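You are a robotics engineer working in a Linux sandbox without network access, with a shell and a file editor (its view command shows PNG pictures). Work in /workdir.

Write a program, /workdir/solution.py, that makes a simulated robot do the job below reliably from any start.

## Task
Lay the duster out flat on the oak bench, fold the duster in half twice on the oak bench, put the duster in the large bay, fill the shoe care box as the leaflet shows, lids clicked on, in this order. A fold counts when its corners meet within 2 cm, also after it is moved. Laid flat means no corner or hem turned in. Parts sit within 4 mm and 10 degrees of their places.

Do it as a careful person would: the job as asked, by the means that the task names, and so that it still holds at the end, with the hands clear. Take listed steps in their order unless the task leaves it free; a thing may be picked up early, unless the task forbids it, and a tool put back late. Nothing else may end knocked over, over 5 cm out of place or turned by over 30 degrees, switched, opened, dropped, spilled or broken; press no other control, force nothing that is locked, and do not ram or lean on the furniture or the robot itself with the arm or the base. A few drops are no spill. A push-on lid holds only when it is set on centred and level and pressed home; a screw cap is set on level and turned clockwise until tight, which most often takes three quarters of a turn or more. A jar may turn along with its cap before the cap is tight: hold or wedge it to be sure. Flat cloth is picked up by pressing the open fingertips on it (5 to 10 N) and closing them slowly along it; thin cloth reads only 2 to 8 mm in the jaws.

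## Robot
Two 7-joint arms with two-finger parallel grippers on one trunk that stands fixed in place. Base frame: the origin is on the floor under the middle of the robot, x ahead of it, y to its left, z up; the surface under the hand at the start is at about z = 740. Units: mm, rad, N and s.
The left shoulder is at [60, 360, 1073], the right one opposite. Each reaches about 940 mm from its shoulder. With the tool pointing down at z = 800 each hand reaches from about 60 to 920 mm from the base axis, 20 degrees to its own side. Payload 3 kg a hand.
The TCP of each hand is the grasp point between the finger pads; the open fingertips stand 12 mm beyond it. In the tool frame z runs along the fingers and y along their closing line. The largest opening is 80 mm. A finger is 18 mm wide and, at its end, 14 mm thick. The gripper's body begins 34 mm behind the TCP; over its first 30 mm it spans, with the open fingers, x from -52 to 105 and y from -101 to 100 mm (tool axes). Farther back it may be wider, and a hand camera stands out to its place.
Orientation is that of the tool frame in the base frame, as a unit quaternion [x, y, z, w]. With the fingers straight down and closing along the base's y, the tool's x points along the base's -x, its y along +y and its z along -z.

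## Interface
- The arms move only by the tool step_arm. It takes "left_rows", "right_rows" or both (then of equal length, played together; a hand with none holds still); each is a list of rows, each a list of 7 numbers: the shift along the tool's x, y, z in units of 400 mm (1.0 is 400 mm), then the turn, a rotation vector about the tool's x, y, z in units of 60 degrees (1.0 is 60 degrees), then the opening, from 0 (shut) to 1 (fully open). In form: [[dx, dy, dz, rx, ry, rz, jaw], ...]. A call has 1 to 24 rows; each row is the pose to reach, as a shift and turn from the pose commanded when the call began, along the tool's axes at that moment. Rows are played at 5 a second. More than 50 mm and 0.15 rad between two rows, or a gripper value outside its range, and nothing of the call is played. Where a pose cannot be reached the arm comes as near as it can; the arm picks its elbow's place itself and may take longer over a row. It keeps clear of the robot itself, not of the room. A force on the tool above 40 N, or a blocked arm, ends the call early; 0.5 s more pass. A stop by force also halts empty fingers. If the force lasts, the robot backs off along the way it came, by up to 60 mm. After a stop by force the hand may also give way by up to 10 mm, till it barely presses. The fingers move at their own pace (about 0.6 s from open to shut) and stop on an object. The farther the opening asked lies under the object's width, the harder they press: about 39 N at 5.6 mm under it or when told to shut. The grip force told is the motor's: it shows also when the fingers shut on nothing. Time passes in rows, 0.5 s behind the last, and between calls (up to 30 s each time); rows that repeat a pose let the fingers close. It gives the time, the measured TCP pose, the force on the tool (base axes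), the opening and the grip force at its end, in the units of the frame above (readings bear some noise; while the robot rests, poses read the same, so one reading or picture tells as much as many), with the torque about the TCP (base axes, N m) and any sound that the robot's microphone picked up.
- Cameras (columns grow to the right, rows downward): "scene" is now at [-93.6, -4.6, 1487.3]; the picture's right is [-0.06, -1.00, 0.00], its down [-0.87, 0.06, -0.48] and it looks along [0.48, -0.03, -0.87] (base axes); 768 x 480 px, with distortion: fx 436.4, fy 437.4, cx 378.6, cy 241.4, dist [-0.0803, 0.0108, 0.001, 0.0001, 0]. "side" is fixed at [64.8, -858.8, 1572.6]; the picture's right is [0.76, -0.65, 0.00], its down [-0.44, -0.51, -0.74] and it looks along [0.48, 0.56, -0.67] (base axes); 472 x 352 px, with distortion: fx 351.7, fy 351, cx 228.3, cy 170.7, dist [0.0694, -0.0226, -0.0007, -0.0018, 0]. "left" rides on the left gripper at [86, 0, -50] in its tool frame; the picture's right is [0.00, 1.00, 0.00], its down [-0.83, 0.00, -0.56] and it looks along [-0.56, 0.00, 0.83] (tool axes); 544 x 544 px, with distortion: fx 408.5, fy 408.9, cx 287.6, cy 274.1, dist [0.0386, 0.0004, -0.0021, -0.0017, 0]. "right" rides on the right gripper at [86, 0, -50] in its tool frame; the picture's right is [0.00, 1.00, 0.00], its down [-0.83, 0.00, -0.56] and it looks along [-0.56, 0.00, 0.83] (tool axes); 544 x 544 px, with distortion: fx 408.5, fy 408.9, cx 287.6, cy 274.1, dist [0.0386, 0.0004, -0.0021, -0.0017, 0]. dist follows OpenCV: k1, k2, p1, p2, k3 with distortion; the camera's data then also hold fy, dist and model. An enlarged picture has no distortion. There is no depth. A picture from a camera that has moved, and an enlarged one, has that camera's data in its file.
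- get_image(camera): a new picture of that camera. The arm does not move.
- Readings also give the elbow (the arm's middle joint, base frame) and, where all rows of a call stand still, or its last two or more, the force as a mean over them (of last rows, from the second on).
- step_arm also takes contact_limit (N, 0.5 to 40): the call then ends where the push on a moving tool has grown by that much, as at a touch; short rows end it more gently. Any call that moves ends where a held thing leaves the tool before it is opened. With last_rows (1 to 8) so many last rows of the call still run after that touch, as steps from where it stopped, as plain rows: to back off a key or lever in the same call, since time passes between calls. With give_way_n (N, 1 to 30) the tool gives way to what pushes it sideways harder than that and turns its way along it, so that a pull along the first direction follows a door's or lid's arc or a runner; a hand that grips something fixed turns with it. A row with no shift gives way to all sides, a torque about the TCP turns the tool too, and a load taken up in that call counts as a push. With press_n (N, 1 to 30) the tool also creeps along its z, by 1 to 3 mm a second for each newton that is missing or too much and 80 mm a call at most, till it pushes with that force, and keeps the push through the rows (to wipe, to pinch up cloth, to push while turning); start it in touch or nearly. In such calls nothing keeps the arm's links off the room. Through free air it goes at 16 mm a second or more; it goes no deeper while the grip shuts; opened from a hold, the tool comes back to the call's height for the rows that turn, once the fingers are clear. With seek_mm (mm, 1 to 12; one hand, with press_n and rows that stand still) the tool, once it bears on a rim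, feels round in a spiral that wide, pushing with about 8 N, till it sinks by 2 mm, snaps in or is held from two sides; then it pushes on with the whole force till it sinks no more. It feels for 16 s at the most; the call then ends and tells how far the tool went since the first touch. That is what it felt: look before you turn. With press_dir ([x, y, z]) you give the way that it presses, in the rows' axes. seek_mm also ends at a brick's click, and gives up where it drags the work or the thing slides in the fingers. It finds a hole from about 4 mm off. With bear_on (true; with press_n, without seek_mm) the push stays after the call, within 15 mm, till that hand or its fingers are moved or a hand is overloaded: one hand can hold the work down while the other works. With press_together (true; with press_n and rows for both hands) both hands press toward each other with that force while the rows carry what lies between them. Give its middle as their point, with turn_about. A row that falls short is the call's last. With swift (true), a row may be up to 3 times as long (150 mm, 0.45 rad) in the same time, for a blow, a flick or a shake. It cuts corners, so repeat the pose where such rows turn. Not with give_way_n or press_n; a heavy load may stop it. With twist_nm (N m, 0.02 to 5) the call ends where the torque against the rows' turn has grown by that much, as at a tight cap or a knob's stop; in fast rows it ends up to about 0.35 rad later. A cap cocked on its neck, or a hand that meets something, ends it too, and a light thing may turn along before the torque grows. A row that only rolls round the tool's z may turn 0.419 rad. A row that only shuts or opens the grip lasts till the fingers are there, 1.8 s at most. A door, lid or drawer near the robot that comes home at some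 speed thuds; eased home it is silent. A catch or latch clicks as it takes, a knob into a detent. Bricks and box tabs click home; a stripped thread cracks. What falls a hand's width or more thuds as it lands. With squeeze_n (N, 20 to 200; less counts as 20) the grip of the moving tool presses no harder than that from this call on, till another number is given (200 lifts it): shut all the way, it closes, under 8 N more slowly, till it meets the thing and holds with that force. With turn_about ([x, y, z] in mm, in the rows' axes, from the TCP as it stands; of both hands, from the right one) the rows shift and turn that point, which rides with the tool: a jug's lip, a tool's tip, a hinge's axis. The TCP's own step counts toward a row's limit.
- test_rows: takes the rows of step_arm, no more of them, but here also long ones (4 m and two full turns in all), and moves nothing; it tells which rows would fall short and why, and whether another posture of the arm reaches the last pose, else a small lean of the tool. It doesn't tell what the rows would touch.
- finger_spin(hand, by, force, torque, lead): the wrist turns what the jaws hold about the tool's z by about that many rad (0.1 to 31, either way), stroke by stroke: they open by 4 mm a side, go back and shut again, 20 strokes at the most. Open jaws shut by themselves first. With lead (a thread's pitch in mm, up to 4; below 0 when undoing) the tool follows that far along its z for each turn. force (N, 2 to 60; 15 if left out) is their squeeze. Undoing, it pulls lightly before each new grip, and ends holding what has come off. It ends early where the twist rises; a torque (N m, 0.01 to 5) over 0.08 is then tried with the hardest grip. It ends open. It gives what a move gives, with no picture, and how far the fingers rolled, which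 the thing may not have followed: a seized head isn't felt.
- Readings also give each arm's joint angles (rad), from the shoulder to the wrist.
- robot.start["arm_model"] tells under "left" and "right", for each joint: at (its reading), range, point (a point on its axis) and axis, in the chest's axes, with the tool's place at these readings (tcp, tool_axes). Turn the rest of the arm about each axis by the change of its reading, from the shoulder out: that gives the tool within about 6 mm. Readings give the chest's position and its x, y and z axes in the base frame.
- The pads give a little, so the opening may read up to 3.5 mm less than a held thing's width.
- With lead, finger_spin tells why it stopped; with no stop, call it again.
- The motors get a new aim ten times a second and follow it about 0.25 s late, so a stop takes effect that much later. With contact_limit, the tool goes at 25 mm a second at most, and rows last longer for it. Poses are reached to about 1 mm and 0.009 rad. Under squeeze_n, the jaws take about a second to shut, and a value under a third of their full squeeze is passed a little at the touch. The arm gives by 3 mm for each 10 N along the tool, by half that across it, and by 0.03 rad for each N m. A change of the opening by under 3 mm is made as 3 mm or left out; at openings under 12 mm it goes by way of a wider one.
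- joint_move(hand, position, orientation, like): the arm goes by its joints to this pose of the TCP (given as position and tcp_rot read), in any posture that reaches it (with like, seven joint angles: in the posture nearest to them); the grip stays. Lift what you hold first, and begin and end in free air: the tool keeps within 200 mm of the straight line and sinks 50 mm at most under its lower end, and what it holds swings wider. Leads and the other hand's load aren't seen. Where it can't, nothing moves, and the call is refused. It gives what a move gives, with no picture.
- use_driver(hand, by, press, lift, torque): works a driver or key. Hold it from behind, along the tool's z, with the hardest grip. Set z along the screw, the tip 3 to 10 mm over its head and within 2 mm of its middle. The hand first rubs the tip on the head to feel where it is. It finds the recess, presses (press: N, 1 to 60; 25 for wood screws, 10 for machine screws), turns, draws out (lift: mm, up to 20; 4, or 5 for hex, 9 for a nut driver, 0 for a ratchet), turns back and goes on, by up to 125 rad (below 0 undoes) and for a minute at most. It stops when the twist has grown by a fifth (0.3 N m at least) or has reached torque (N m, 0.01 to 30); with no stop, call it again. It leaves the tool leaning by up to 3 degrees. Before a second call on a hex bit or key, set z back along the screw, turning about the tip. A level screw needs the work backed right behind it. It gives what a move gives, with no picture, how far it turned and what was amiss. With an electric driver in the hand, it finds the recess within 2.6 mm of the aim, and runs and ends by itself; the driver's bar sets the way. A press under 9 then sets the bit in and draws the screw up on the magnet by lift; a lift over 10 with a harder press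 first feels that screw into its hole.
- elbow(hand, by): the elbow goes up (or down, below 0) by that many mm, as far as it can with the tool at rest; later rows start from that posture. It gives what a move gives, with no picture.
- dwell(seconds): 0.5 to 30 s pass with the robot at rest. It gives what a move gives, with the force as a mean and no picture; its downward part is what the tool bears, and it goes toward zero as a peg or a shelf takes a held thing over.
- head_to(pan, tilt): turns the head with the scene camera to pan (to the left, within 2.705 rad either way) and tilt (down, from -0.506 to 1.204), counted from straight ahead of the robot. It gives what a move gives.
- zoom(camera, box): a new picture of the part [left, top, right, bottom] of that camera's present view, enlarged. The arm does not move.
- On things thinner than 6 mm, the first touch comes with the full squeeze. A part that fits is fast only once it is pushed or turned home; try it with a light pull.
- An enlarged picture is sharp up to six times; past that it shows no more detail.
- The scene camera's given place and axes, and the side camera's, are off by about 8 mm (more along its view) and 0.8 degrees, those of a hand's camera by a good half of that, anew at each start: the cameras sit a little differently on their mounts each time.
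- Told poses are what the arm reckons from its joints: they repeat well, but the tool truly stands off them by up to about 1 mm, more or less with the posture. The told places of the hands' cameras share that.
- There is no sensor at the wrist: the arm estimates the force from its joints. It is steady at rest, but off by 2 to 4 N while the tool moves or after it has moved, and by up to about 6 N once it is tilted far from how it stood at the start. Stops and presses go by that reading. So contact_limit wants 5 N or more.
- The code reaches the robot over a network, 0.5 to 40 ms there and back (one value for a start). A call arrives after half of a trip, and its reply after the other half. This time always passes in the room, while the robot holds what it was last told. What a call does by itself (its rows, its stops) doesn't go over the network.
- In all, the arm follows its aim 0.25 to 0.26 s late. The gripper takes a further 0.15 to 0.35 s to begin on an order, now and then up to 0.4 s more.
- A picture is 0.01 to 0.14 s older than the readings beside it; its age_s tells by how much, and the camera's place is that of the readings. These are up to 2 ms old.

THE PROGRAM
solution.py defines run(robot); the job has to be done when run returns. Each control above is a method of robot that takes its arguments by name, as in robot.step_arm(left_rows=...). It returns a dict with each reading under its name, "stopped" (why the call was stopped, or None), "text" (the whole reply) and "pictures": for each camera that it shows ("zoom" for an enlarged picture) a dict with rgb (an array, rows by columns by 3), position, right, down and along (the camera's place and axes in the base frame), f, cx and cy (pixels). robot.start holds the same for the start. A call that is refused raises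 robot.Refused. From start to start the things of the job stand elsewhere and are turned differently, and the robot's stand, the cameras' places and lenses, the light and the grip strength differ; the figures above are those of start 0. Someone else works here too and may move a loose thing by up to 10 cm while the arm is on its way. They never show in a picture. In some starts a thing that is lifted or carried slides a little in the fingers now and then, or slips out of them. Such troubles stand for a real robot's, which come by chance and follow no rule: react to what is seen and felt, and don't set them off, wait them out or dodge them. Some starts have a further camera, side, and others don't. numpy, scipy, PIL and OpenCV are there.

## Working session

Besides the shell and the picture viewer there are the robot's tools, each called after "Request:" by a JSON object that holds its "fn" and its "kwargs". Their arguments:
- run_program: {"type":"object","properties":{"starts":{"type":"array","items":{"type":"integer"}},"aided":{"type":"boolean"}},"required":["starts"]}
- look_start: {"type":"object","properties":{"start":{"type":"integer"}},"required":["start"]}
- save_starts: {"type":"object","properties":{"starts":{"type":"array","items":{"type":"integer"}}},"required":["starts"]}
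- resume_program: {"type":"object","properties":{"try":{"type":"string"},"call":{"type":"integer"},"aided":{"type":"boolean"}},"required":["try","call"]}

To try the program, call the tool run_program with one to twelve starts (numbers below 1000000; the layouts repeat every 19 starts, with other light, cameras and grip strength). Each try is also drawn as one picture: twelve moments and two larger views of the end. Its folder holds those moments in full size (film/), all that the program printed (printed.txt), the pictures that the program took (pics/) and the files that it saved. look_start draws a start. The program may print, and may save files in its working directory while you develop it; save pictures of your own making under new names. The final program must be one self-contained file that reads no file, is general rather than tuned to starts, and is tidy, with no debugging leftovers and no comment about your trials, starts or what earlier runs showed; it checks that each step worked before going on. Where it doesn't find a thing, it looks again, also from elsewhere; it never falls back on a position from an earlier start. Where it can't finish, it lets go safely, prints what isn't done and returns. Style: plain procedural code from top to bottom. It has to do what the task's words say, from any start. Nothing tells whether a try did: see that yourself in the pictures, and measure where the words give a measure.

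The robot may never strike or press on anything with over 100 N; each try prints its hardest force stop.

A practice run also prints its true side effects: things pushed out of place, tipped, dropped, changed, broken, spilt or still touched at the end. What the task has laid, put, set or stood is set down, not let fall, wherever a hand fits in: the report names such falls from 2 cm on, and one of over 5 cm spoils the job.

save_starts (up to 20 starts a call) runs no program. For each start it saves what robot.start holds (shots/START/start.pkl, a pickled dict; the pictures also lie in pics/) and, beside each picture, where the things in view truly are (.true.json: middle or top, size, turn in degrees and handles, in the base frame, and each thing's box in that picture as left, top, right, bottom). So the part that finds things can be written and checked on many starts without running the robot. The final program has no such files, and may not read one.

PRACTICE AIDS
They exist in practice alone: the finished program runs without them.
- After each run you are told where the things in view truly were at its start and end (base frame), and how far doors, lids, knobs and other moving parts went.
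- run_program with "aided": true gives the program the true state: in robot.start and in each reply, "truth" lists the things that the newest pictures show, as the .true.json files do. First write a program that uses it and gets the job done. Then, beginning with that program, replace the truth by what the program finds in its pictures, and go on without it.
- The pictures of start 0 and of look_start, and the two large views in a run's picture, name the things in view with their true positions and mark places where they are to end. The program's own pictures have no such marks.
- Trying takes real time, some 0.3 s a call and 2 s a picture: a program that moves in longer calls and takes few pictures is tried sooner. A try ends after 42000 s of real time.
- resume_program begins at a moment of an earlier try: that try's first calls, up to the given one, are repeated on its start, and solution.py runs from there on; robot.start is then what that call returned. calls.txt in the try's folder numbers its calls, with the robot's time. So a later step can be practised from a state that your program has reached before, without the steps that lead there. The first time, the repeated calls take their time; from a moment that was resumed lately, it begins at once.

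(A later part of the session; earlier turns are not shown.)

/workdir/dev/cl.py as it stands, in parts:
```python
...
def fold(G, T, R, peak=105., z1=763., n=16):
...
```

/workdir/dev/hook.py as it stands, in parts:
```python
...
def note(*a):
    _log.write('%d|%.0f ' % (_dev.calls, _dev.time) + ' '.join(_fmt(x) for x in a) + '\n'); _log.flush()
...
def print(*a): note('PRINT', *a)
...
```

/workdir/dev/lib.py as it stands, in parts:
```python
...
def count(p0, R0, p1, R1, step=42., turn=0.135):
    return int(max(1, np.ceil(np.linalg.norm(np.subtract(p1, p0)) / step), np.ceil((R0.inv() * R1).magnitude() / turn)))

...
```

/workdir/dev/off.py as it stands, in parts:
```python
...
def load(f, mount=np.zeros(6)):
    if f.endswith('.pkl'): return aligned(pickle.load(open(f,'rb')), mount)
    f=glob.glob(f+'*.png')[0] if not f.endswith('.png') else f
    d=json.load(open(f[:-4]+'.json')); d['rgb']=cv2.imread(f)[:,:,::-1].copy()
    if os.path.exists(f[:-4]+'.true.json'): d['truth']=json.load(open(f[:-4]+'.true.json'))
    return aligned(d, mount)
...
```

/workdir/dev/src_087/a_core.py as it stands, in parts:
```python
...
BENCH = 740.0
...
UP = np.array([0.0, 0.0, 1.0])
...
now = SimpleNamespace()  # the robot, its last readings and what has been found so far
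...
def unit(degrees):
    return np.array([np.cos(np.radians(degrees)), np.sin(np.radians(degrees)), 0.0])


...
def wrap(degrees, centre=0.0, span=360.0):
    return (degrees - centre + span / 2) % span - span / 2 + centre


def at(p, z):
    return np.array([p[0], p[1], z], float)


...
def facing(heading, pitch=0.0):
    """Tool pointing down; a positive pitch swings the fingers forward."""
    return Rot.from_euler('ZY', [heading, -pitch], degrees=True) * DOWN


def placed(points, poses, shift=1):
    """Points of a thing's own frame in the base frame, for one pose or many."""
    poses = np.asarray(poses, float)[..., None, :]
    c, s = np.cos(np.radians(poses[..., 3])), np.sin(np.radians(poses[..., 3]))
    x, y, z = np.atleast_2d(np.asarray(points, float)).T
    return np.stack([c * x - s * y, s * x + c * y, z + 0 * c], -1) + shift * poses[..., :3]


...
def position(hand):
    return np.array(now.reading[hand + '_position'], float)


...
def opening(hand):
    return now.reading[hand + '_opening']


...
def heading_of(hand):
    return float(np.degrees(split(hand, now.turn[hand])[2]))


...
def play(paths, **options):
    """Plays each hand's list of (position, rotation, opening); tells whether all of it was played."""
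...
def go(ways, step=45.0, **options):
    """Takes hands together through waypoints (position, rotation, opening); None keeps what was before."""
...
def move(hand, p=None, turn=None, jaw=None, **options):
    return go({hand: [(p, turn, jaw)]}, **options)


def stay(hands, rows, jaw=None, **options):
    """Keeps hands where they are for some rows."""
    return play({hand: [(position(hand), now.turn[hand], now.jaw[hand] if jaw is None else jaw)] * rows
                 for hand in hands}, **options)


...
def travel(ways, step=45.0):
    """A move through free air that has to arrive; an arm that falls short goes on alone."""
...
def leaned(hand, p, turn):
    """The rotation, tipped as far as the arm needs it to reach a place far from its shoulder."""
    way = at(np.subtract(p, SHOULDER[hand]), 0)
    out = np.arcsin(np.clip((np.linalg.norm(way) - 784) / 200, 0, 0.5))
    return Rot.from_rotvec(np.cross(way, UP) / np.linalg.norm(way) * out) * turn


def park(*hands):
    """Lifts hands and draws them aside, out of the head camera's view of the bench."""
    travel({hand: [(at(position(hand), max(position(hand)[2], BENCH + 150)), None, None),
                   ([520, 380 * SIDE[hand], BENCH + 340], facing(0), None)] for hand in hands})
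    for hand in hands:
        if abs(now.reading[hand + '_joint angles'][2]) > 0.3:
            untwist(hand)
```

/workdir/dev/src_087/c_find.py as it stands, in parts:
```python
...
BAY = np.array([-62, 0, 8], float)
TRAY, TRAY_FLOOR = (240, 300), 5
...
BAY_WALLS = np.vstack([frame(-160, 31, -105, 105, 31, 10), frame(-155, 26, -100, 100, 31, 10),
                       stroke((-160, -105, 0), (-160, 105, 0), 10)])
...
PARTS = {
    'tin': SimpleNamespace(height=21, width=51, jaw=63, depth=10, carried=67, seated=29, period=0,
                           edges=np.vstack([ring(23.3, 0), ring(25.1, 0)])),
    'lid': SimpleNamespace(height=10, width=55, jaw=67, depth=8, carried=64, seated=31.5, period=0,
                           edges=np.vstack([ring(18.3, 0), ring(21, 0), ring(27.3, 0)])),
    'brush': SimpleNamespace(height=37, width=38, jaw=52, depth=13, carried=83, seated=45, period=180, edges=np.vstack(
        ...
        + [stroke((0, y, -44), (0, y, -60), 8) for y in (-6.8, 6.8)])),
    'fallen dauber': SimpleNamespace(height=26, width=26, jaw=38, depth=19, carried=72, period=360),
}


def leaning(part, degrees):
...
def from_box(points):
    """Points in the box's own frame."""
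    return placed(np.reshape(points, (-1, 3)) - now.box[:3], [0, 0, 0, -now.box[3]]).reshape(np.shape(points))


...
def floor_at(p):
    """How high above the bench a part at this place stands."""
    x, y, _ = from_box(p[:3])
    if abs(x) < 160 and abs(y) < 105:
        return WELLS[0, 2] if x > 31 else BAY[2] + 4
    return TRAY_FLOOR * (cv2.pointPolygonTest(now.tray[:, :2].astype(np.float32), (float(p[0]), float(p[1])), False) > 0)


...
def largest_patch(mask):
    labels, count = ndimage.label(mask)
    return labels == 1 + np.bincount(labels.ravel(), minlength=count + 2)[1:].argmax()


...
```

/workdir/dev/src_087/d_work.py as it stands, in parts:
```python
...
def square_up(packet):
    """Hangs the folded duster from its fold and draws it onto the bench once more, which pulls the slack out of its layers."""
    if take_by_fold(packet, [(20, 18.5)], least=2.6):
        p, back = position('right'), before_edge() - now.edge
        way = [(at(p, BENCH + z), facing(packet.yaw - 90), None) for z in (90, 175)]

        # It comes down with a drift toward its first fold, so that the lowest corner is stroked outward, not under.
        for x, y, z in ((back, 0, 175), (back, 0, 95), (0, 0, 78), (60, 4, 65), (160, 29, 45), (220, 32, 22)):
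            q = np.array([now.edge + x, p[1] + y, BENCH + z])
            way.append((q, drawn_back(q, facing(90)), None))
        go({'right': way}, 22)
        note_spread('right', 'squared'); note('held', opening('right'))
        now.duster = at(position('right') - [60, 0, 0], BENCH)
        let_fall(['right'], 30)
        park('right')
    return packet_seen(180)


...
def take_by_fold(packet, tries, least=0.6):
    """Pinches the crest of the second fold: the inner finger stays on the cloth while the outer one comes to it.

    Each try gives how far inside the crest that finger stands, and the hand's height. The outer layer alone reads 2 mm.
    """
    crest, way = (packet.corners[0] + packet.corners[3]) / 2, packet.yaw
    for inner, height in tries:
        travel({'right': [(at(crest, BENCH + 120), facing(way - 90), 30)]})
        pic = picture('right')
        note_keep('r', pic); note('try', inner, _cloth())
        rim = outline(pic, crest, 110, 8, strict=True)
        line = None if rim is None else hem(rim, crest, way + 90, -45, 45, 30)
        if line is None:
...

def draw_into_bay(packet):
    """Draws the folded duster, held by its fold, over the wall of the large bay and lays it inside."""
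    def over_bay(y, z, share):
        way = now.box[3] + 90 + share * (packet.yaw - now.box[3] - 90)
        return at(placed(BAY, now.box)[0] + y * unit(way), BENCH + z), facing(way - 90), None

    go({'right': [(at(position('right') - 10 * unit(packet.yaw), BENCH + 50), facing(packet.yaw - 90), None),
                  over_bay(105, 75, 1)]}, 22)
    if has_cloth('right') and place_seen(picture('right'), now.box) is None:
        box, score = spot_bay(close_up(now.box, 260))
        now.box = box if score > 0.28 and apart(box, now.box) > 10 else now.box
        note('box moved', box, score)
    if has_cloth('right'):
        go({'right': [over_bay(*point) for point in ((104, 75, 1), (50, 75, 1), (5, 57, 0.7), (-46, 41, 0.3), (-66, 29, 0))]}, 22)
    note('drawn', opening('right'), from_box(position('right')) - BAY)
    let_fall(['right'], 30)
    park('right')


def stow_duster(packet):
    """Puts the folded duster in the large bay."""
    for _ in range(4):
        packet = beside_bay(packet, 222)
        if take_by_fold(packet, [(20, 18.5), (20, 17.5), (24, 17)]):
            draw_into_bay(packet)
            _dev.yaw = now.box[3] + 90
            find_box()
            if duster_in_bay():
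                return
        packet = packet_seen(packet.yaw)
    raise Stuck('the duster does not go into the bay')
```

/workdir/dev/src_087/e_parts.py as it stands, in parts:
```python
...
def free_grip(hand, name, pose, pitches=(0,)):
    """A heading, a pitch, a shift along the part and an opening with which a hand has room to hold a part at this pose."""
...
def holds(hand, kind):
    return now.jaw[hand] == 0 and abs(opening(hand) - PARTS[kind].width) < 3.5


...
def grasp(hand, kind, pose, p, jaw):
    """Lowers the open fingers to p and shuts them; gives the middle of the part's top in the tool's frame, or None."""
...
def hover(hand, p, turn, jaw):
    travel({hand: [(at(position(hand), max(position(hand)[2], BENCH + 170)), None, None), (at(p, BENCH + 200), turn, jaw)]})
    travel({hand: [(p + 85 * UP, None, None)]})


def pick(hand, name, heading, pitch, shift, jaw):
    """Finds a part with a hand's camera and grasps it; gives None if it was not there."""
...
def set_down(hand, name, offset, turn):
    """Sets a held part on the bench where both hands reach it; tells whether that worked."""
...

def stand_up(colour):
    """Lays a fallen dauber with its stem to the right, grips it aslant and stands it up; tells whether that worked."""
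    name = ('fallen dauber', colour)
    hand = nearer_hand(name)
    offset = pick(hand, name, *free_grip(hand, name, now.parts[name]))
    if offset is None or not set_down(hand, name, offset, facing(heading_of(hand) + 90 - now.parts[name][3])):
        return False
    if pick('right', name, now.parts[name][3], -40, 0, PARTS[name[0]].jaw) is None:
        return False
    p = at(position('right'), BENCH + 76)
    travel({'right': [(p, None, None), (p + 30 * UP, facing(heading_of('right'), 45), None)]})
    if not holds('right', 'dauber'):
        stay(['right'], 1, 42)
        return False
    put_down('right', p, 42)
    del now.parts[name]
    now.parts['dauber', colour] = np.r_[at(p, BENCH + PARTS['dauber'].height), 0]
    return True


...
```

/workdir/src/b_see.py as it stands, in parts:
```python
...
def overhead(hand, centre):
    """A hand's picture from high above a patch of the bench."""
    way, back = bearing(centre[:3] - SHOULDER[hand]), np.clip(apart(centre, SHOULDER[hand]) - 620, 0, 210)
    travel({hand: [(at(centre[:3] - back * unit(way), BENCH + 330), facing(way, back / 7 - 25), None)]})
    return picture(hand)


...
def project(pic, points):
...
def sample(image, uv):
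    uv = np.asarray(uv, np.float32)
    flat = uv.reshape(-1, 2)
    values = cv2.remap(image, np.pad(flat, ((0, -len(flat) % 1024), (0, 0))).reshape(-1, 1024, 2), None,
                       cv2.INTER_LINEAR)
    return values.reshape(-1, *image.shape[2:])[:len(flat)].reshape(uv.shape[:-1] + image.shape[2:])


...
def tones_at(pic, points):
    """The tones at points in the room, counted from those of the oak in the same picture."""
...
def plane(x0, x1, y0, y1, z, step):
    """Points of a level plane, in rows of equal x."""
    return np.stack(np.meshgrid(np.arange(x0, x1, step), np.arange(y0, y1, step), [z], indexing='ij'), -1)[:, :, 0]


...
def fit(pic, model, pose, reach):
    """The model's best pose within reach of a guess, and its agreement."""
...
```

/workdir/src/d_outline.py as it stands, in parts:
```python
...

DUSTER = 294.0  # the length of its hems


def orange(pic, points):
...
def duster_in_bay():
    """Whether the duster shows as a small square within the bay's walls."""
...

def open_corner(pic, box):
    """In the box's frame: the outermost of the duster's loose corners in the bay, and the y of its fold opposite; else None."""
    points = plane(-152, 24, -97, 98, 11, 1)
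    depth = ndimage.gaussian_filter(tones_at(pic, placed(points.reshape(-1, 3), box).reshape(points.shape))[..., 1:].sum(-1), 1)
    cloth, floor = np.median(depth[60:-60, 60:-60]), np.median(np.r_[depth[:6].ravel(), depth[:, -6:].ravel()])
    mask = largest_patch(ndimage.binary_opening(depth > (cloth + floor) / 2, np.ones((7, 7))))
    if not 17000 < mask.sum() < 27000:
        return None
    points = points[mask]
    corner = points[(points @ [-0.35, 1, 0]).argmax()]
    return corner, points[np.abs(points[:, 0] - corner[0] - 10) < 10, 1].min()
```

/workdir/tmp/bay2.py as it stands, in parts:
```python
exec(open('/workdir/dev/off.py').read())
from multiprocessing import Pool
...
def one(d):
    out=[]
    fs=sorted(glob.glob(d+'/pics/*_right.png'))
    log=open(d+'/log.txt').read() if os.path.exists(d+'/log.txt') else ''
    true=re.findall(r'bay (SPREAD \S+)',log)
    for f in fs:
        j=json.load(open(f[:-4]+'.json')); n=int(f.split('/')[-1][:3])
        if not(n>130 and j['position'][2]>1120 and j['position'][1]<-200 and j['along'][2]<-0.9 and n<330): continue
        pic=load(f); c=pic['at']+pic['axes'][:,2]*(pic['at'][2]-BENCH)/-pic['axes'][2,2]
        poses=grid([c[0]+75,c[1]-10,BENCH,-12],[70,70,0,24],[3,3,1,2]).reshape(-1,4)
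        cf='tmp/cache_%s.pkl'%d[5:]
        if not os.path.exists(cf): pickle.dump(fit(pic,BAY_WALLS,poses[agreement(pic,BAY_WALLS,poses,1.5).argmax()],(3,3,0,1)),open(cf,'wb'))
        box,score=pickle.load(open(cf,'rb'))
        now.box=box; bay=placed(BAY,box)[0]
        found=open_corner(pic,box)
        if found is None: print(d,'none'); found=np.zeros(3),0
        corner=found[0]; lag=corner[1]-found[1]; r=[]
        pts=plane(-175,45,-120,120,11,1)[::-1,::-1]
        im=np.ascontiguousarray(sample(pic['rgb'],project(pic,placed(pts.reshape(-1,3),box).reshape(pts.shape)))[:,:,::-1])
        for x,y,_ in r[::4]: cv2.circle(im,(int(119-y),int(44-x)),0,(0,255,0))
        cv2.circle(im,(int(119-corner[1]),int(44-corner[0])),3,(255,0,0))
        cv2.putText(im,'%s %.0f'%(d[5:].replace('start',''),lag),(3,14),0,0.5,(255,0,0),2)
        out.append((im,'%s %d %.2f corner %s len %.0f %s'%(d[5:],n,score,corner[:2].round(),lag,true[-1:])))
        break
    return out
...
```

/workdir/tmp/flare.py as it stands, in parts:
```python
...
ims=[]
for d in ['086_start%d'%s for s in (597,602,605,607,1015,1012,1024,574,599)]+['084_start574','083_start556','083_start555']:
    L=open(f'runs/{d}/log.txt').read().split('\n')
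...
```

View /workdir/tmp/m.png

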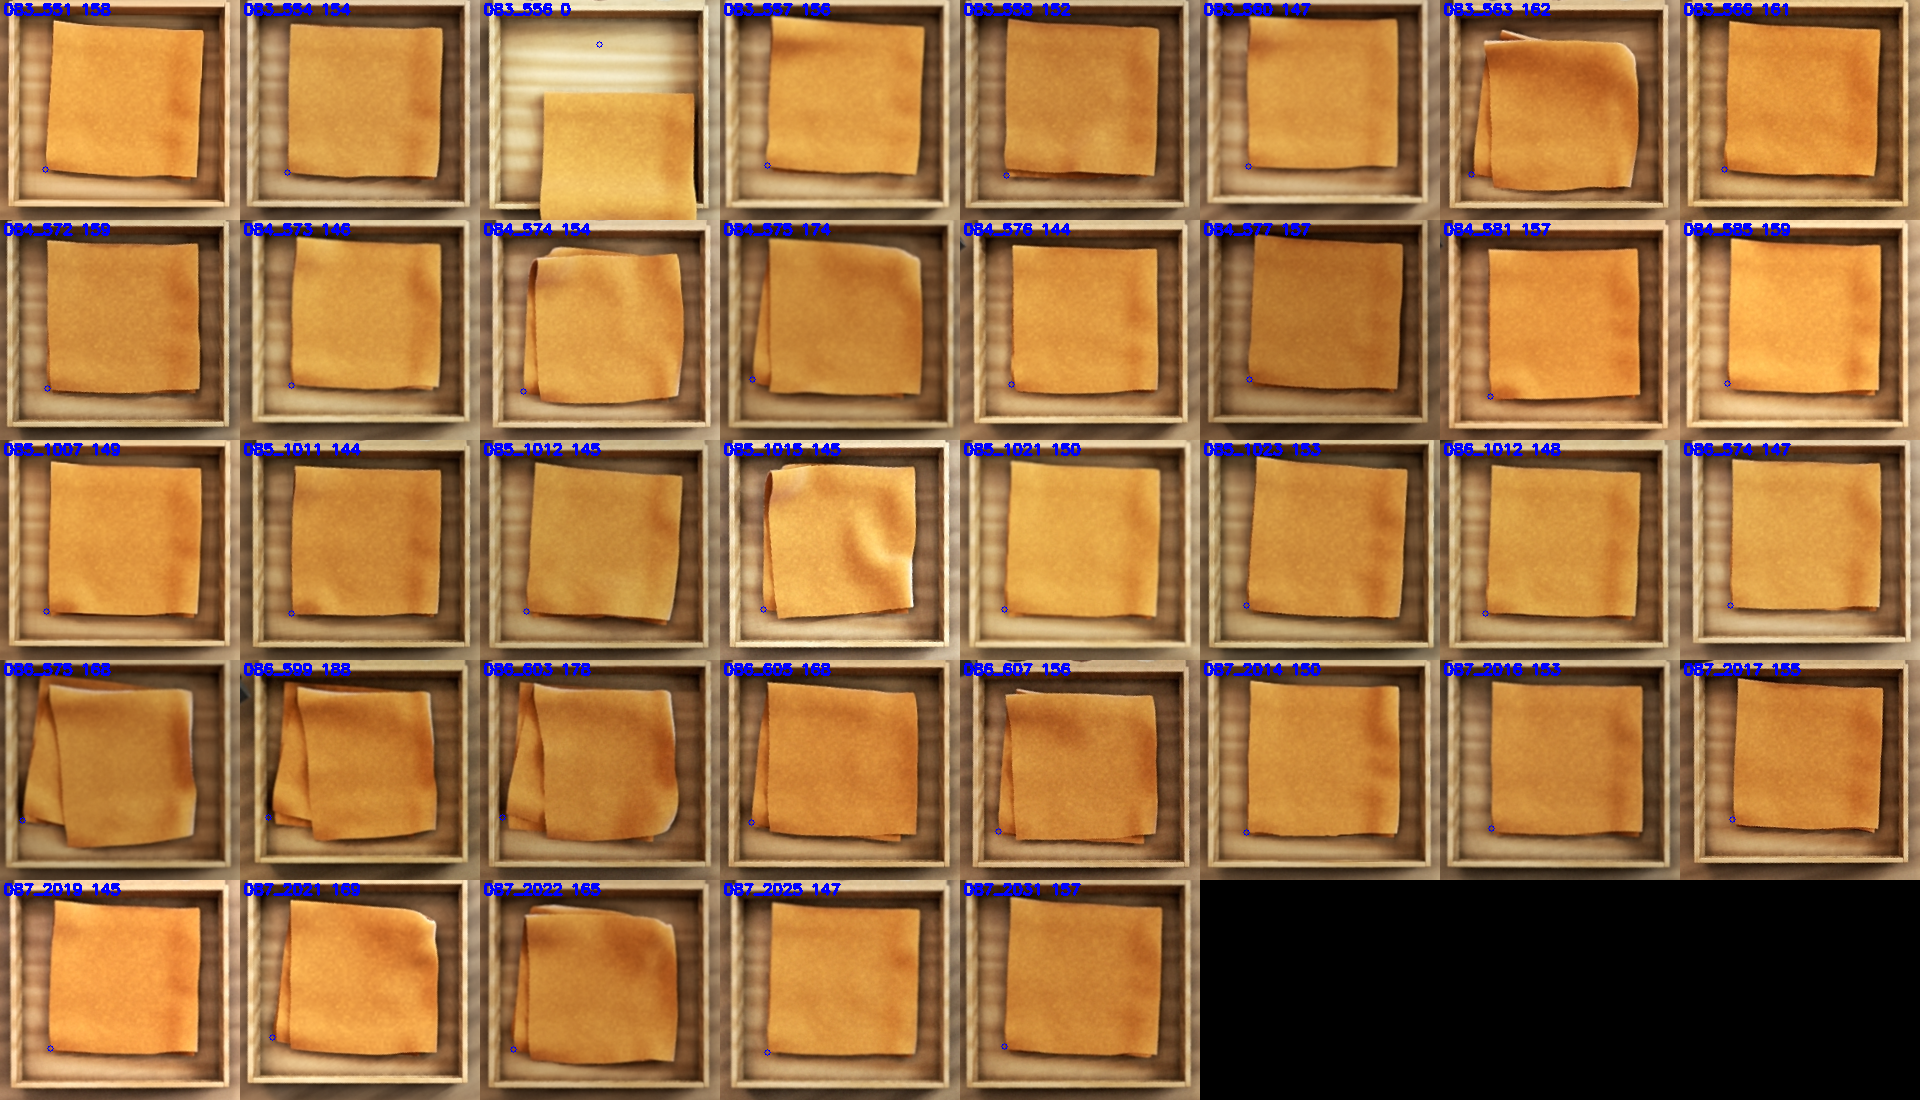

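```bash
cd /workdir; python3 - <<'E'
def sub(f, a, b):
    t=open(f).read(); assert t.count(a)==1, (f, a, t.count(a)); open(f,'w').write(t.replace(a,b))
t=open('src/d_outline.py').read()
t=t[:t.index('def open_corner')]+'''def loose_corner(pic, box):
    """The outermost of the duster's four corners in the bay, in the box's own frame; else None."""
    points = plane(-152, 24, -97, 98, 11, 1)
    tint = tones_at(pic, placed(points.reshape(-1, 3), box).reshape(points.shape))[..., 1:].sum(-1)
    tint = ndimage.gaussian_filter(tint, 1)
    cloth, floor = np.median(tint[60:-60, 60:-60]), np.median(np.r_[tint[:6].ravel(), tint[:, -6:].ravel()])
    points = points[largest_patch(ndimage.binary_opening(tint > (cloth + floor) / 2, np.ones((7, 7))))]
    return points[(points @ [-0.35, 1, 0]).argmax()] if 17000 < len(points) < 28000 else None
'''
open('src/d_outline.py','w').write(t)
sub('src/d_outline.py', "DUSTER = 294.0  # the length of its hems\n", "DUSTER = 294.0  # the length of its hems\nTWO_LAYERS = 2.6  # the most that two layers of it read in the jaws\n")
sub('src/d_work.py', "least=2.6):", "least=TWO_LAYERS):")
sub('src/d_work.py', """and the hand's height. The outer layer alone reads 2 mm.
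""", """and the hand's height.
""")
sub('src/d_work.py', '''def stow_duster(packet):
    """Puts the folded duster in the large bay."""
''', '''def push_corner(box, corner, by, margin):
    """Presses the shut fingertips on a corner in the bay, a margin from the wall, and slides it toward the fold."""
    p, turn = placed([max(corner[0] + 9, -131), min(corner[1], 100 - margin), 0], box)[0], facing(box[3] + 90, 4)
    travel({'right': [(at(p, BENCH + 130), turn, 0)]})
    move('right', at(p, BENCH + 54), step=25)
    move('right', at(p, BENCH + 25), step=5, contact_limit=9)
    if position('right')[2] < BENCH + 30:
        stay(['right'], 4, press_n=6)
        p, way = position('right'), placed([-0.3, -1, 0], box, 0)[0]
        play({'right': [(p + by * t * way, turn, 0) for t in (0, 0.25, 0.5, 0.75, 1, 1, 1)]}, press_n=6)
    note('pushed', corner, by, from_box(position('right')))


def tuck_in():
    """Pushes corners that trail out from under the top layer back under it; tells whether they have stayed there."""
    goal = None
    for margin in (12, 13, 15, None):
        try:
            pic = overhead('right', placed(BAY, now.box)[0])
            box, _ = fit(pic, BAY_WALLS, now.box, (4, 4, 0, 1))
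            corner = loose_corner(pic, box)
            if corner is None:
                continue
            goal = min(corner[1] - 10, 74) if goal is None else goal
            if corner[1] < goal + 6:
                return True
            if margin:
                push_corner(box, corner, corner[1] - goal, margin)
        except Stuck as trouble:
            print('Trying again:', trouble)
        go({'right': [(position('right') + 60 * UP, None, None), (position('right') + 130 * UP, None, 30)]}, step=20)
    return False


def stow_duster(packet):
    """Puts the folded duster in the large bay; tells whether its corners are together there."""
''')
sub('src/d_work.py', '''            draw_into_bay(packet)
''', '''            all_layers = opening('right') > TWO_LAYERS
            draw_into_bay(packet)
''')
sub('src/d_work.py', '''            if duster_in_bay():
                return
''', '''            if duster_in_bay():
                neat = all_layers or tuck_in()
                park('right')
                return neat
''')
sub('src/f_run.py', '''        stow_duster(packet)
''', '''        left_to_do += [] if stow_duster(packet) else ["tucking in the duster's corners"]
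''')
sub('src/e_parts.py', '''    return now.jaw[hand] == 0 and abs(opening(hand) - PARTS[kind].width) < 3.5
''', '''    widths = [PARTS[kind].width] + [STEM] * (kind == 'fallen dauber')
    return now.jaw[hand] == 0 and any(abs(opening(hand) - width) < 3.5 for width in widths)
''')
sub('src/c_find.py', '''    'fallen dauber': SimpleNamespace(height=26, width=26, jaw=38, depth=19, carried=72, period=360),
}
''', '''    'fallen dauber': SimpleNamespace(height=26, width=26, jaw=38, depth=19, carried=72, period=360),
}
STEM = 13  # what a dauber's stem reads in the jaws
''')
sub('src/e_parts.py', '''def stand_up(colour):
''', '''def take_stem(hand, name):
    """Grasps a dauber that has fallen into the box by its stem, just above the wall on which that rests."""
    pose, jaw = now.parts[name], PARTS[name[0]].jaw
    p = at(pose[:3] - 55 * unit(pose[3]), BENCH + 44.5)
    hover(hand, p, leaned(hand, p, facing(wrap(pose[3], heading_of(hand), 180))), jaw)
    return grasp(hand, name[0], pose, p, jaw)


def stand_up(colour):
''')
sub('src/e_parts.py', '''    offset = pick(hand, name, *free_grip(hand, name, now.parts[name]))
    if offset is None or not set_down(hand, name, offset, facing(''', '''    offset = pick(hand, name, *free_grip(hand, name, now.parts[name]))
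    if offset is None and floor_at(now.parts[name]) > TRAY_FLOOR:
        offset = take_stem(hand, name)
    if offset is None or not set_down(hand, name, offset, facing(''')
E
cat dev/stub.py | head -120; cat dev/build.sh; cat tmp/y0.py
```

```text
"""kinematic mock with the perception stubbed out: catches python errors and row-limit violations"""
exec(open('/workdir/dev/replay.py').read().split("os.makedirs('/tmp/mockrun'")[0])
from types import SimpleNamespace
os.makedirs('/tmp/mockrun', exist_ok=True); os.chdir('/tmp/mockrun')
for start in sys.argv[2:]:
    os.environ['MOCK'] = start; m = Replay(sys.argv[1]); g = {}; exec(open('/workdir/solution.py').read(), g)
    rng = np.random.default_rng(int(start)); P = float(os.environ.get('P', 0)); bad = lambda: rng.random() < P
    def folded_as(length, width, z, yaw=0.0):
        c = g['placed'](np.array([[-1, -1, 0], [1, -1, 0], [1, 1, 0], [-1, 1, 0]]) * [length / 2, width / 2, 0], [*g['now'].duster[:2], 742, yaw])
        s = SimpleNamespace(corners=c, middle=c.mean(0), stray=3, sides=np.array([length, width] * 2), yaw=yaw); g['note_sheet'](s); return s
    g['folded_as'] = folded_as; g['corner_seen'] = lambda hand, p, *a: None if bad() else np.array(p); g['hem'] = lambda rim, p, way, *a: None if bad() else (p, g['unit'](way))
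    def after(name, result):
        real = g[name]
        def f(*a, **k):
            try: r = real(*a, **k)
            except g['Stuck']: r = None
            return result(r, *a)
        g[name] = f
    after('outline', lambda r, *a: np.zeros((5, 3)) if r is None and len(a) > 3 and a[3] == 8 else r)
    after('part_seen', lambda r, pic, kind, pose, *a: None if bad() else np.array(pose, float))
    after('place_seen', lambda r, pic, pose: None if bad() else np.array(pose, float))
    after('duster_in_bay', lambda r: True)
    g['find_box'] = g['look_at_bench'] = lambda: None; g['find_part'] = lambda name, taken: 'dauber' in name[0] and abs(g['now'].parts[name][1]) < 200 and g['now'].parts.update({('fallen dauber', name[1]): np.r_[g['now'].parts.pop(name)[:2], 766, 200]})
    if os.environ.get('LEANSTUB'):
        real_find = g['find_part']; state = []
        def fp(name, taken):
            n = g['now']
            if name[0] in ('tin', 'lid') and abs(g['from_box'](n.parts[name][:3])[1]) < 135 and not state:
                state.append(1); p = n.parts.pop(name); n.parts['48 ' + name[0], name[1]] = np.r_[p[:2], 773, n.box[3] + 90]; n.seen_from['48 ' + name[0], name[1]] = n.view['at']
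        g['find_part'] = fp
    g['holds'] = lambda hand, kind: g['now'].jaw[hand] == 0 and not bad()
    rep = m.rep; m.rep = lambda *a: dict(rep(*a), text='snap' if g['now'].jaw['right'] == 0 and m.st['right_position'][2] < 780 and len(g['now'].stowed) in (3, 4, 5) and not bad() else '')
    g['run'](m); print(start, 'ok', round(m.st['time'], 1), g['_dev'].calls)
    print(''.join(l[:200].rstrip('\n') + '\n' for l in open('log.txt').readlines()[-int(os.environ.get('N', 12)):]))
#!/bin/bash
# usage: dev/build.sh [extra experiment file]
cd /workdir; cat src/[a-z]_*.py dev/hook.py $@ > solution.py; python3 -m py_compile solution.py && echo built
STARTS=[1,2,3]
```

```bash
cd /workdir; cat > tmp/bay3.py <<'E'
exec(open('/workdir/dev/off.py').read())
cases={'083_start563':193,'084_start574':196,'084_start575':199,'085_start1015':193,'086_start605':227,'086_start607':211,'087_start2021':187,'087_start2022':184,'086_start599':211,'087_start2014':186,'087_start2025':191,'084_start576':198}
tiles=[]
for d,n in cases.items():
    pic=load('runs/%s/pics/%03d_right.png'%(d,n)); box,_=pickle.load(open('tmp/cache_%s.pkl'%d,'rb'))
    points = plane(-152, 24, -97, 98, 11, 1)
    t=tones_at(pic, placed(points.reshape(-1, 3), box).reshape(points.shape))
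    tint = ndimage.gaussian_filter(t[..., 1:].sum(-1), 1); bright=ndimage.gaussian_filter(t[...,0],0.7)
    cloth, floor = np.median(tint[60:-60, 60:-60]), np.median(np.r_[tint[:6].ravel(), tint[:, -6:].ravel()])
    k=5
    pts=plane(-158,-85,30,105,11,1/k)[::-1,::-1]
    im=np.ascontiguousarray(sample(pic['rgb'],project(pic,placed(pts.reshape(-1,3),box).reshape(pts.shape)))[:,:,::-1])
    px=lambda p:(int((105-p[1])*k),int((-85-p[0])*k))
    for share,col in ((0.5,(0,255,0)),(0.7,(255,0,0))):
        mask=largest_patch(ndimage.binary_opening(tint > floor+share*(cloth-floor), np.ones((7, 7))))
        P=points[mask]; I=P[(P@[-0.35,1,0]).argmax()]; B=P[(P@[-1,0.35,0]).argmax()]
        for p in points[mask&~ndimage.binary_erosion(mask)]: cv2.circle(im,px(p),1,col)
        cv2.circle(im,px(I),7,col); cv2.circle(im,px(B),10,col)
        print(d,share,'I',I[:2],'B',B[:2],'over',I[0]-B[0],round(cloth,2),round(floor,2))
    cv2.putText(im,d,(3,14),0,0.5,(255,0,0),2); tiles.append(im)
cv2.imwrite('tmp/m.png',np.vstack([np.hstack(tiles[i:i+4]) for i in range(0,len(tiles),4)]))
E
python3 tmp/bay3.py
```

```text
083_start563 0.5 I [-130   88] B [-143   64] over 13 0.8 0.33
083_start563 0.7 I [-130   87] B [-143   63] over 13 0.8 0.33
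084_start574 0.5 I [-127   76] B [-137   57] over 10 0.71 0.25
084_start574 0.7 I [-127   75] B [-136   58] over 9 0.71 0.25
084_start575 0.5 I [-115   87] B [-129   69] over 14 0.75 0.27
084_start575 0.7 I [-115   86] B [-129   65] over 14 0.75 0.27
085_start1015 0.5 I [-125   76] B [-135   60] over 10 0.7 0.22
085_start1015 0.7 I [-124   75] B [-134   59] over 10 0.7 0.22
086_start605 0.5 I [-118   88] B [-124   83] over 6 0.79 0.25
086_start605 0.7 I [-118   87] B [-123   83] over 5 0.79 0.25
086_start607 0.5 I [-127   81] B [-131   77] over 4 0.77 0.28
086_start607 0.7 I [-127   80] B [-131   76] over 4 0.77 0.28
087_start2021 0.5 I [-113   87] B [-126   66] over 13 0.78 0.23
087_start2021 0.7 I [-114   86] B [-125   66] over 11 0.78 0.23
087_start2022 0.5 I [-125   86] B [-136   67] over 11 0.78 0.27
087_start2022 0.7 I [-110   90] B [-135   68] over 25 0.78 0.27
086_start599 0.5 I [-113   91] B [-121   85] over 8 0.77 0.26
086_start599 0.7 I [-109   92] B [-135   43] over 26 0.77 0.26
087_start2014 0.5 I [-128   73] B [-131   69] over 3 0.73 0.21
087_start2014 0.7 I [-127   72] B [-131   67] over 4 0.73 0.21
087_start2025 0.5 I [-128   72] B [-129   71] over 1 0.74 0.21
087_start2025 0.7 I [-126   71] B [-129   68] over 3 0.74 0.21
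084_start576 0.5 I [-120   68] B [-128   62] over 8 0.72 0.25
084_start576 0.7 I [-121   67] B [-128   61] over 7 0.72 0.25
```

View /workdir/tmp/m.png

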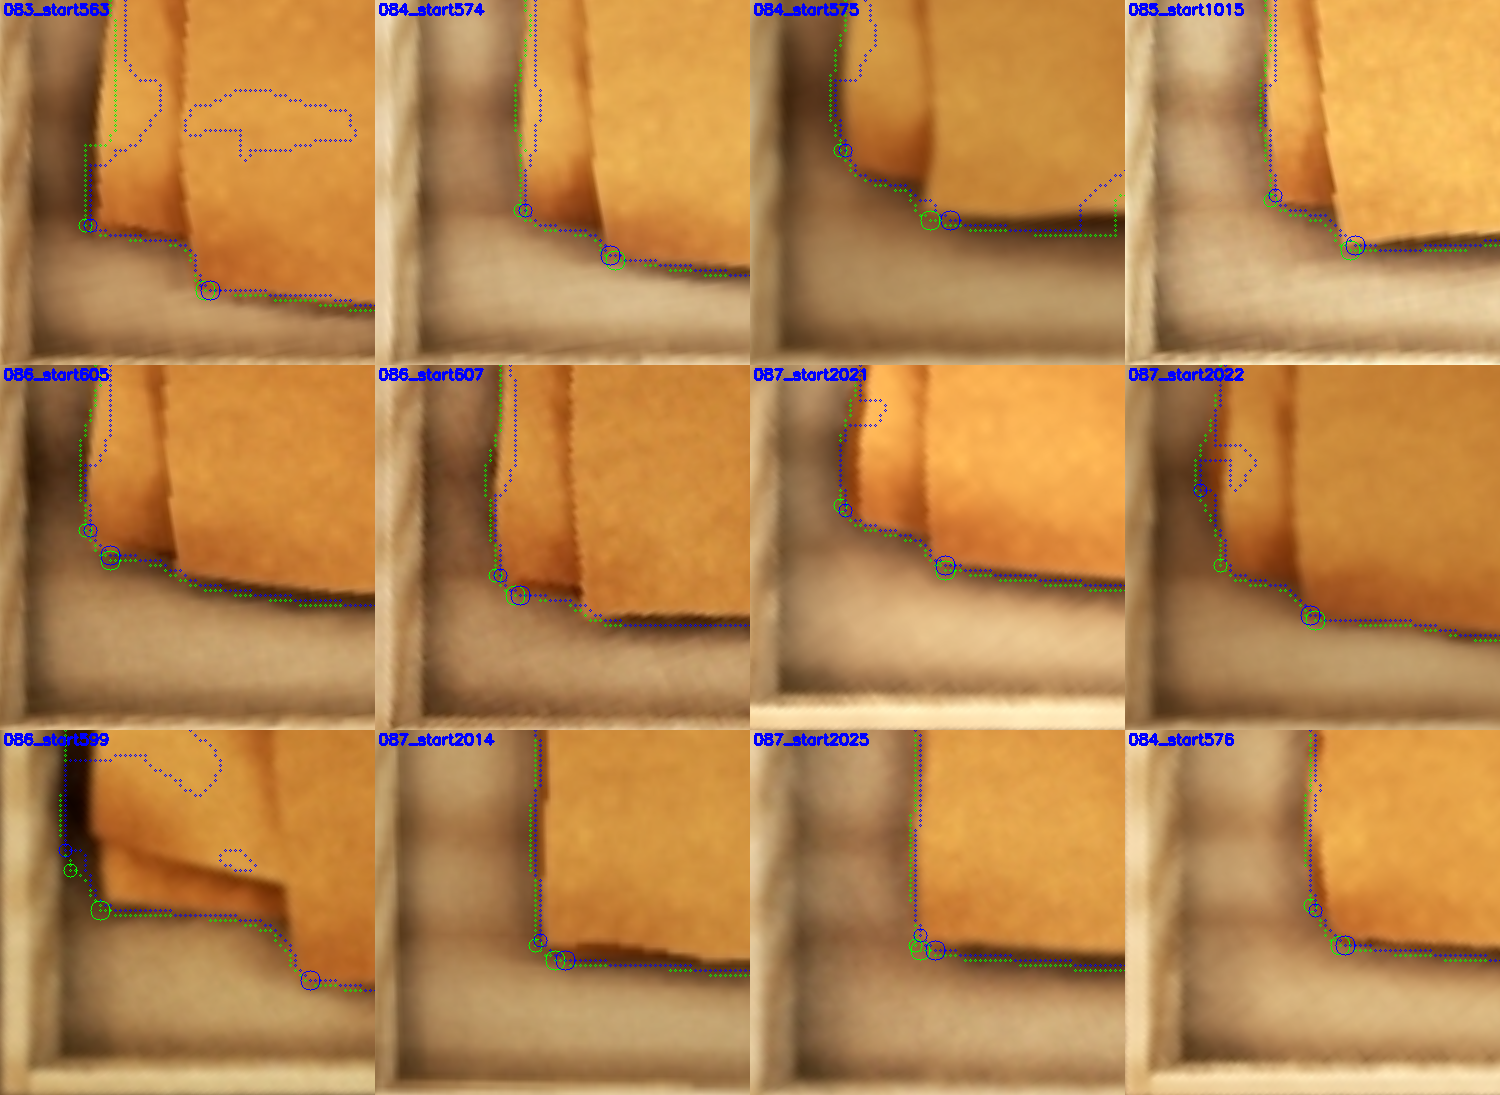

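```bash
cd /workdir; python3 - <<'E'
t=open('src/d_work.py').read()
a=t.index('def push_corner'); b=t.index('def stow_duster')
t=t[:a]+'''def slide_in_bay(box, start, end, jaw):
    """Presses the fingertips on the duster at a place in the box's own frame and slides them to another."""
    (p, q), turn = placed([start, end], box), facing(box[3] + 90, 4)
    travel({'right': [(at(p, BENCH + 130), turn, jaw)]})
    move('right', at(p, BENCH + 54), step=25)
    move('right', at(p, BENCH + 26), step=5, contact_limit=9)
    if position('right')[2] < BENCH + 32:
        stay(['right'], 5, press_n=6)
        play({'right': [(at(p + (q - p) * min(t, 1), position('right')[2]), turn, jaw) for t in np.arange(8) / 5]}, press_n=6)
    note('slid', start, from_box(position('right')))
    go({'right': [(position('right') + 50 * UP, None, None), (position('right') + 130 * UP, None, 30)]}, step=20)


def tuck_in():
    """Slides the duster's fold up to the bay's wall and pushes the corners of its inner layers back under the top one.

    They trail out when the duster is drawn by its outer layer alone. Tells whether they are back and have stayed there.
    """
    slide_in_bay(now.box, BAY, BAY - [0, 22, 0], 60)
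    for pushes_left in (2, 1, 0):
        pic = overhead('right', placed(BAY, now.box)[0])
        box, _ = fit(pic, BAY_WALLS, now.box, (4, 4, 0, 1))
        corner = loose_corner(pic, box)
        if corner is not None and corner[1] < 60:
            return True
        if corner is not None and pushes_left:
            x = max(corner[0] + 11, -128)
            slide_in_bay(box, [x, min(corner[1] - 1, 87), 0], [x - 3, 54, 0], 0)
    return False


'''+t[b:]
old='''                neat = all_layers or tuck_in()
                park('right')
                return neat
'''
assert old in t
t=t.replace(old,'''                return all_layers
''').replace('''    """Puts the folded duster in the large bay; tells whether its corners are together there."""
''','''    """Puts the folded duster in the large bay; tells whether all its layers were held on the way."""
''')
open('src/d_work.py','w').write(t)
t=open('src/d_work.py').read()
t=t.replace('''    slide_in_bay(now.box, BAY, BAY - [0, 22, 0], 60)
    for pushes_left in (2, 1, 0):
        pic = overhead('right', placed(BAY, now.box)[0])
        box, _ = fit(pic, BAY_WALLS, now.box, (4, 4, 0, 1))
        corner = loose_corner(pic, box)
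        if corner is not None and corner[1] < 60:
            return True
        if corner is not None and pushes_left:
            x = max(corner[0] + 11, -128)
            slide_in_bay(box, [x, min(corner[1] - 1, 87), 0], [x - 3, 54, 0], 0)
    return False
''','''    tucked = False
    try:
        slide_in_bay(now.box, BAY, BAY - [0, 22, 0], 60)
        for pushes_left in (2, 1, 0):
            pic = overhead('right', placed(BAY, now.box)[0])
            box, _ = fit(pic, BAY_WALLS, now.box, (4, 4, 0, 1))
            corner = loose_corner(pic, box)
            tucked = corner is not None and corner[1] < 60
            if tucked:
                break
            if corner is not None and pushes_left:
                x = max(corner[0] + 11, -128)
                slide_in_bay(box, [x, min(corner[1] - 1, 87), 0], [x - 3, 54, 0], 0)
    except Stuck as trouble:
        print('Going on:', trouble)
    park('right')
    return tucked
''')
open('src/d_work.py','w').write(t)
t=open('src/f_run.py').read()
t=t.replace("[] if stow_duster(packet) else [","[] if stow_duster(packet) or tuck_in() else [")
open('src/f_run.py','w').write(t)
t=open('dev/stub.py').read()
t=t.replace("    g['holds'] = ", """    if os.environ.get('TUCK'):
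        real_stow = g['stow_duster']; g['stow_duster'] = lambda p: real_stow(p) and False
        seq = [np.array([-125, 66, 11.]), np.array([-127, 62, 11.]), np.array([-127, 57, 11.])]; real_loose = g['loose_corner']
        g['loose_corner'] = lambda pic, box: (real_loose(pic, box), seq.pop(0))[1]
        real_pick = g['pick']; once = []
        def pk(hand, name, *a):
            n = g['now']
            if name == ('dauber', 'black') and hand == 'right' and not once:
                once.append(1); del n.parts[name]
                n.parts['fallen dauber', 'black'] = np.r_[g['placed']([-15, 86, 38], n.box)[0], n.box[3] + 180]; return None
            if name[0] == 'fallen dauber' and g['floor_at'](n.parts[name]) > 5: return None
            return real_pick(hand, name, *a)
        g['pick'] = pk; g['find_part'] = lambda name, taken: None
    g['holds'] = """)
open('dev/stub.py','w').write(t)
E
dev/build.sh tmp/y0.py && TUCK=1 N=22 P=0 timeout 200 python3 dev/stub.py 049_start133 1; grep -n "slid\|gripped" /tmp/mockrun/log.txt | head -8
```

```text
built
1 ok 586.2 468
432|548 seen fallen dauber 4 0 score 0.13 moved [-4.1,3.9,0.00,-2.0] true-est [155.1,327.1,69.0] tilt 0
434|549 gripped 2.5 [0.00,-0.00,0.00]
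437|555 set down [0.00,0.00,-1.5] [0.00,0.00,0.00] 2.5
440|561 grip right [dauber,black] [35.0,0.00,0,42] 22.0 [35.0,0.00,0,32] 22.0
440|561 grip right [dauber,black] [25.0,0.00,0,42] 60.2 [25.0,0.00,0,32] 60.2
443|564 seen dauber 10 0 score 0.10 moved [-5.5,10.4,0.00,0.00] true-est [156.5,320.6,5.0] tilt 0
445|565 seen dauber 4 0 score 0.07 moved [-5.3,0.25,0.00,0.00] true-est [156.3,330.7,5.0] tilt 0
447|567 gripped 2.5 [0.00,0.00,0.00]
449|570 place 416 score 0.31 moved [0.06,-0.06,0.00,-0.11] true-est [-0.12,0.72]
451|571 AIM dauber [384.0,548.4,-41.0] tilt 0 side -0.00
453|575 lowered [0.00,0.00,-1.5] [0.00,0.00,0.00]
456|578 seen dauber 4 0 score 0.13 moved [-4.8,1.2,0.00,0.00] true-est [4.8,668.9,-3.0] tilt 0
459|580 seen lid 3 0 score 0.14 moved [-5.2,4.7,0.00,0.00] true-est [-68.4,591.2,-16.5] tilt 0
459|580 seen lid 3 0 score 0.03 moved [-1.2,3.5,0.00,0.00] true-est [-65.9,658.1,-16.5] tilt 0
459|580 seen lid 3 0 score 0.01 moved [3.2,-3.9,0.00,0.00] true-est [-63.7,731.1,-16.5] tilt 0
459|580 seen brush 3 0 score 0.36 moved [1.0,1.4,0.00,-1.3] true-est [-53.8,695.3,-3.0] tilt 0
459|580 seen dauber 3 0 score -0.02 moved [-5.4,4.0,0.00,0.00] true-est [21.9,831.3,-3.0] tilt 0
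459|580 seen dauber 3 0 score -0.01 moved [-5.2,2.5,0.00,0.00] true-est [5.2,667.6,-3.0] tilt 0
460|580 bay OPEN 0.27 [[504,-127,757],[449,-74,741],[364,-21,741],[402,-136,746]] [-84.6,152.2] [75.9,226.8]
462|581 bay OPEN 0.27 [[504,-127,757],[449,-74,741],[364,-21,741],[402,-136,746]] [-82.5,-81.1] [80.0,82.7]
468|586 PRINT All done.
468|586 END real 22.4

30:78|92 slide from 763.0 0.00 -90.0
45:115|151 slide from 763.0 0.00 -95.7
54:142|186 slid [-62.0,0.00,8.0] [-62.0,-22.0,26.0]
55:150|200 slid [-114.0,65.0,0] [-113.0,53.9,26.0]
56:158|215 slid [-116.0,61.0,0] [-115.0,53.9,26.0]
61:169|227 gripped 2.5 [0.00,0.00,0.00]
66:182|244 gripped 2.5 [0.00,0.00,0.00]
76:199|262 gripped 2.5 [0.00,0.00,0.00]
```

```bash
cd /workdir && python3 dev/strip.py && wc solution.py && grep -n "note(\|_dev" solution.py | head; awk 'length>130' solution.py | wc -l; python3 -m pyflakes solution.py 2>&1 | head; python3 -c "import ast;ast.parse(open('solution.py').read());print('ok')"
```

```text
undefined set()
unused top ['run'] set()
lines 1806 longest 130 over 130: 0
 1805 11703 86527 solution.py
0
python3.13: No module named pyflakes
ok
```

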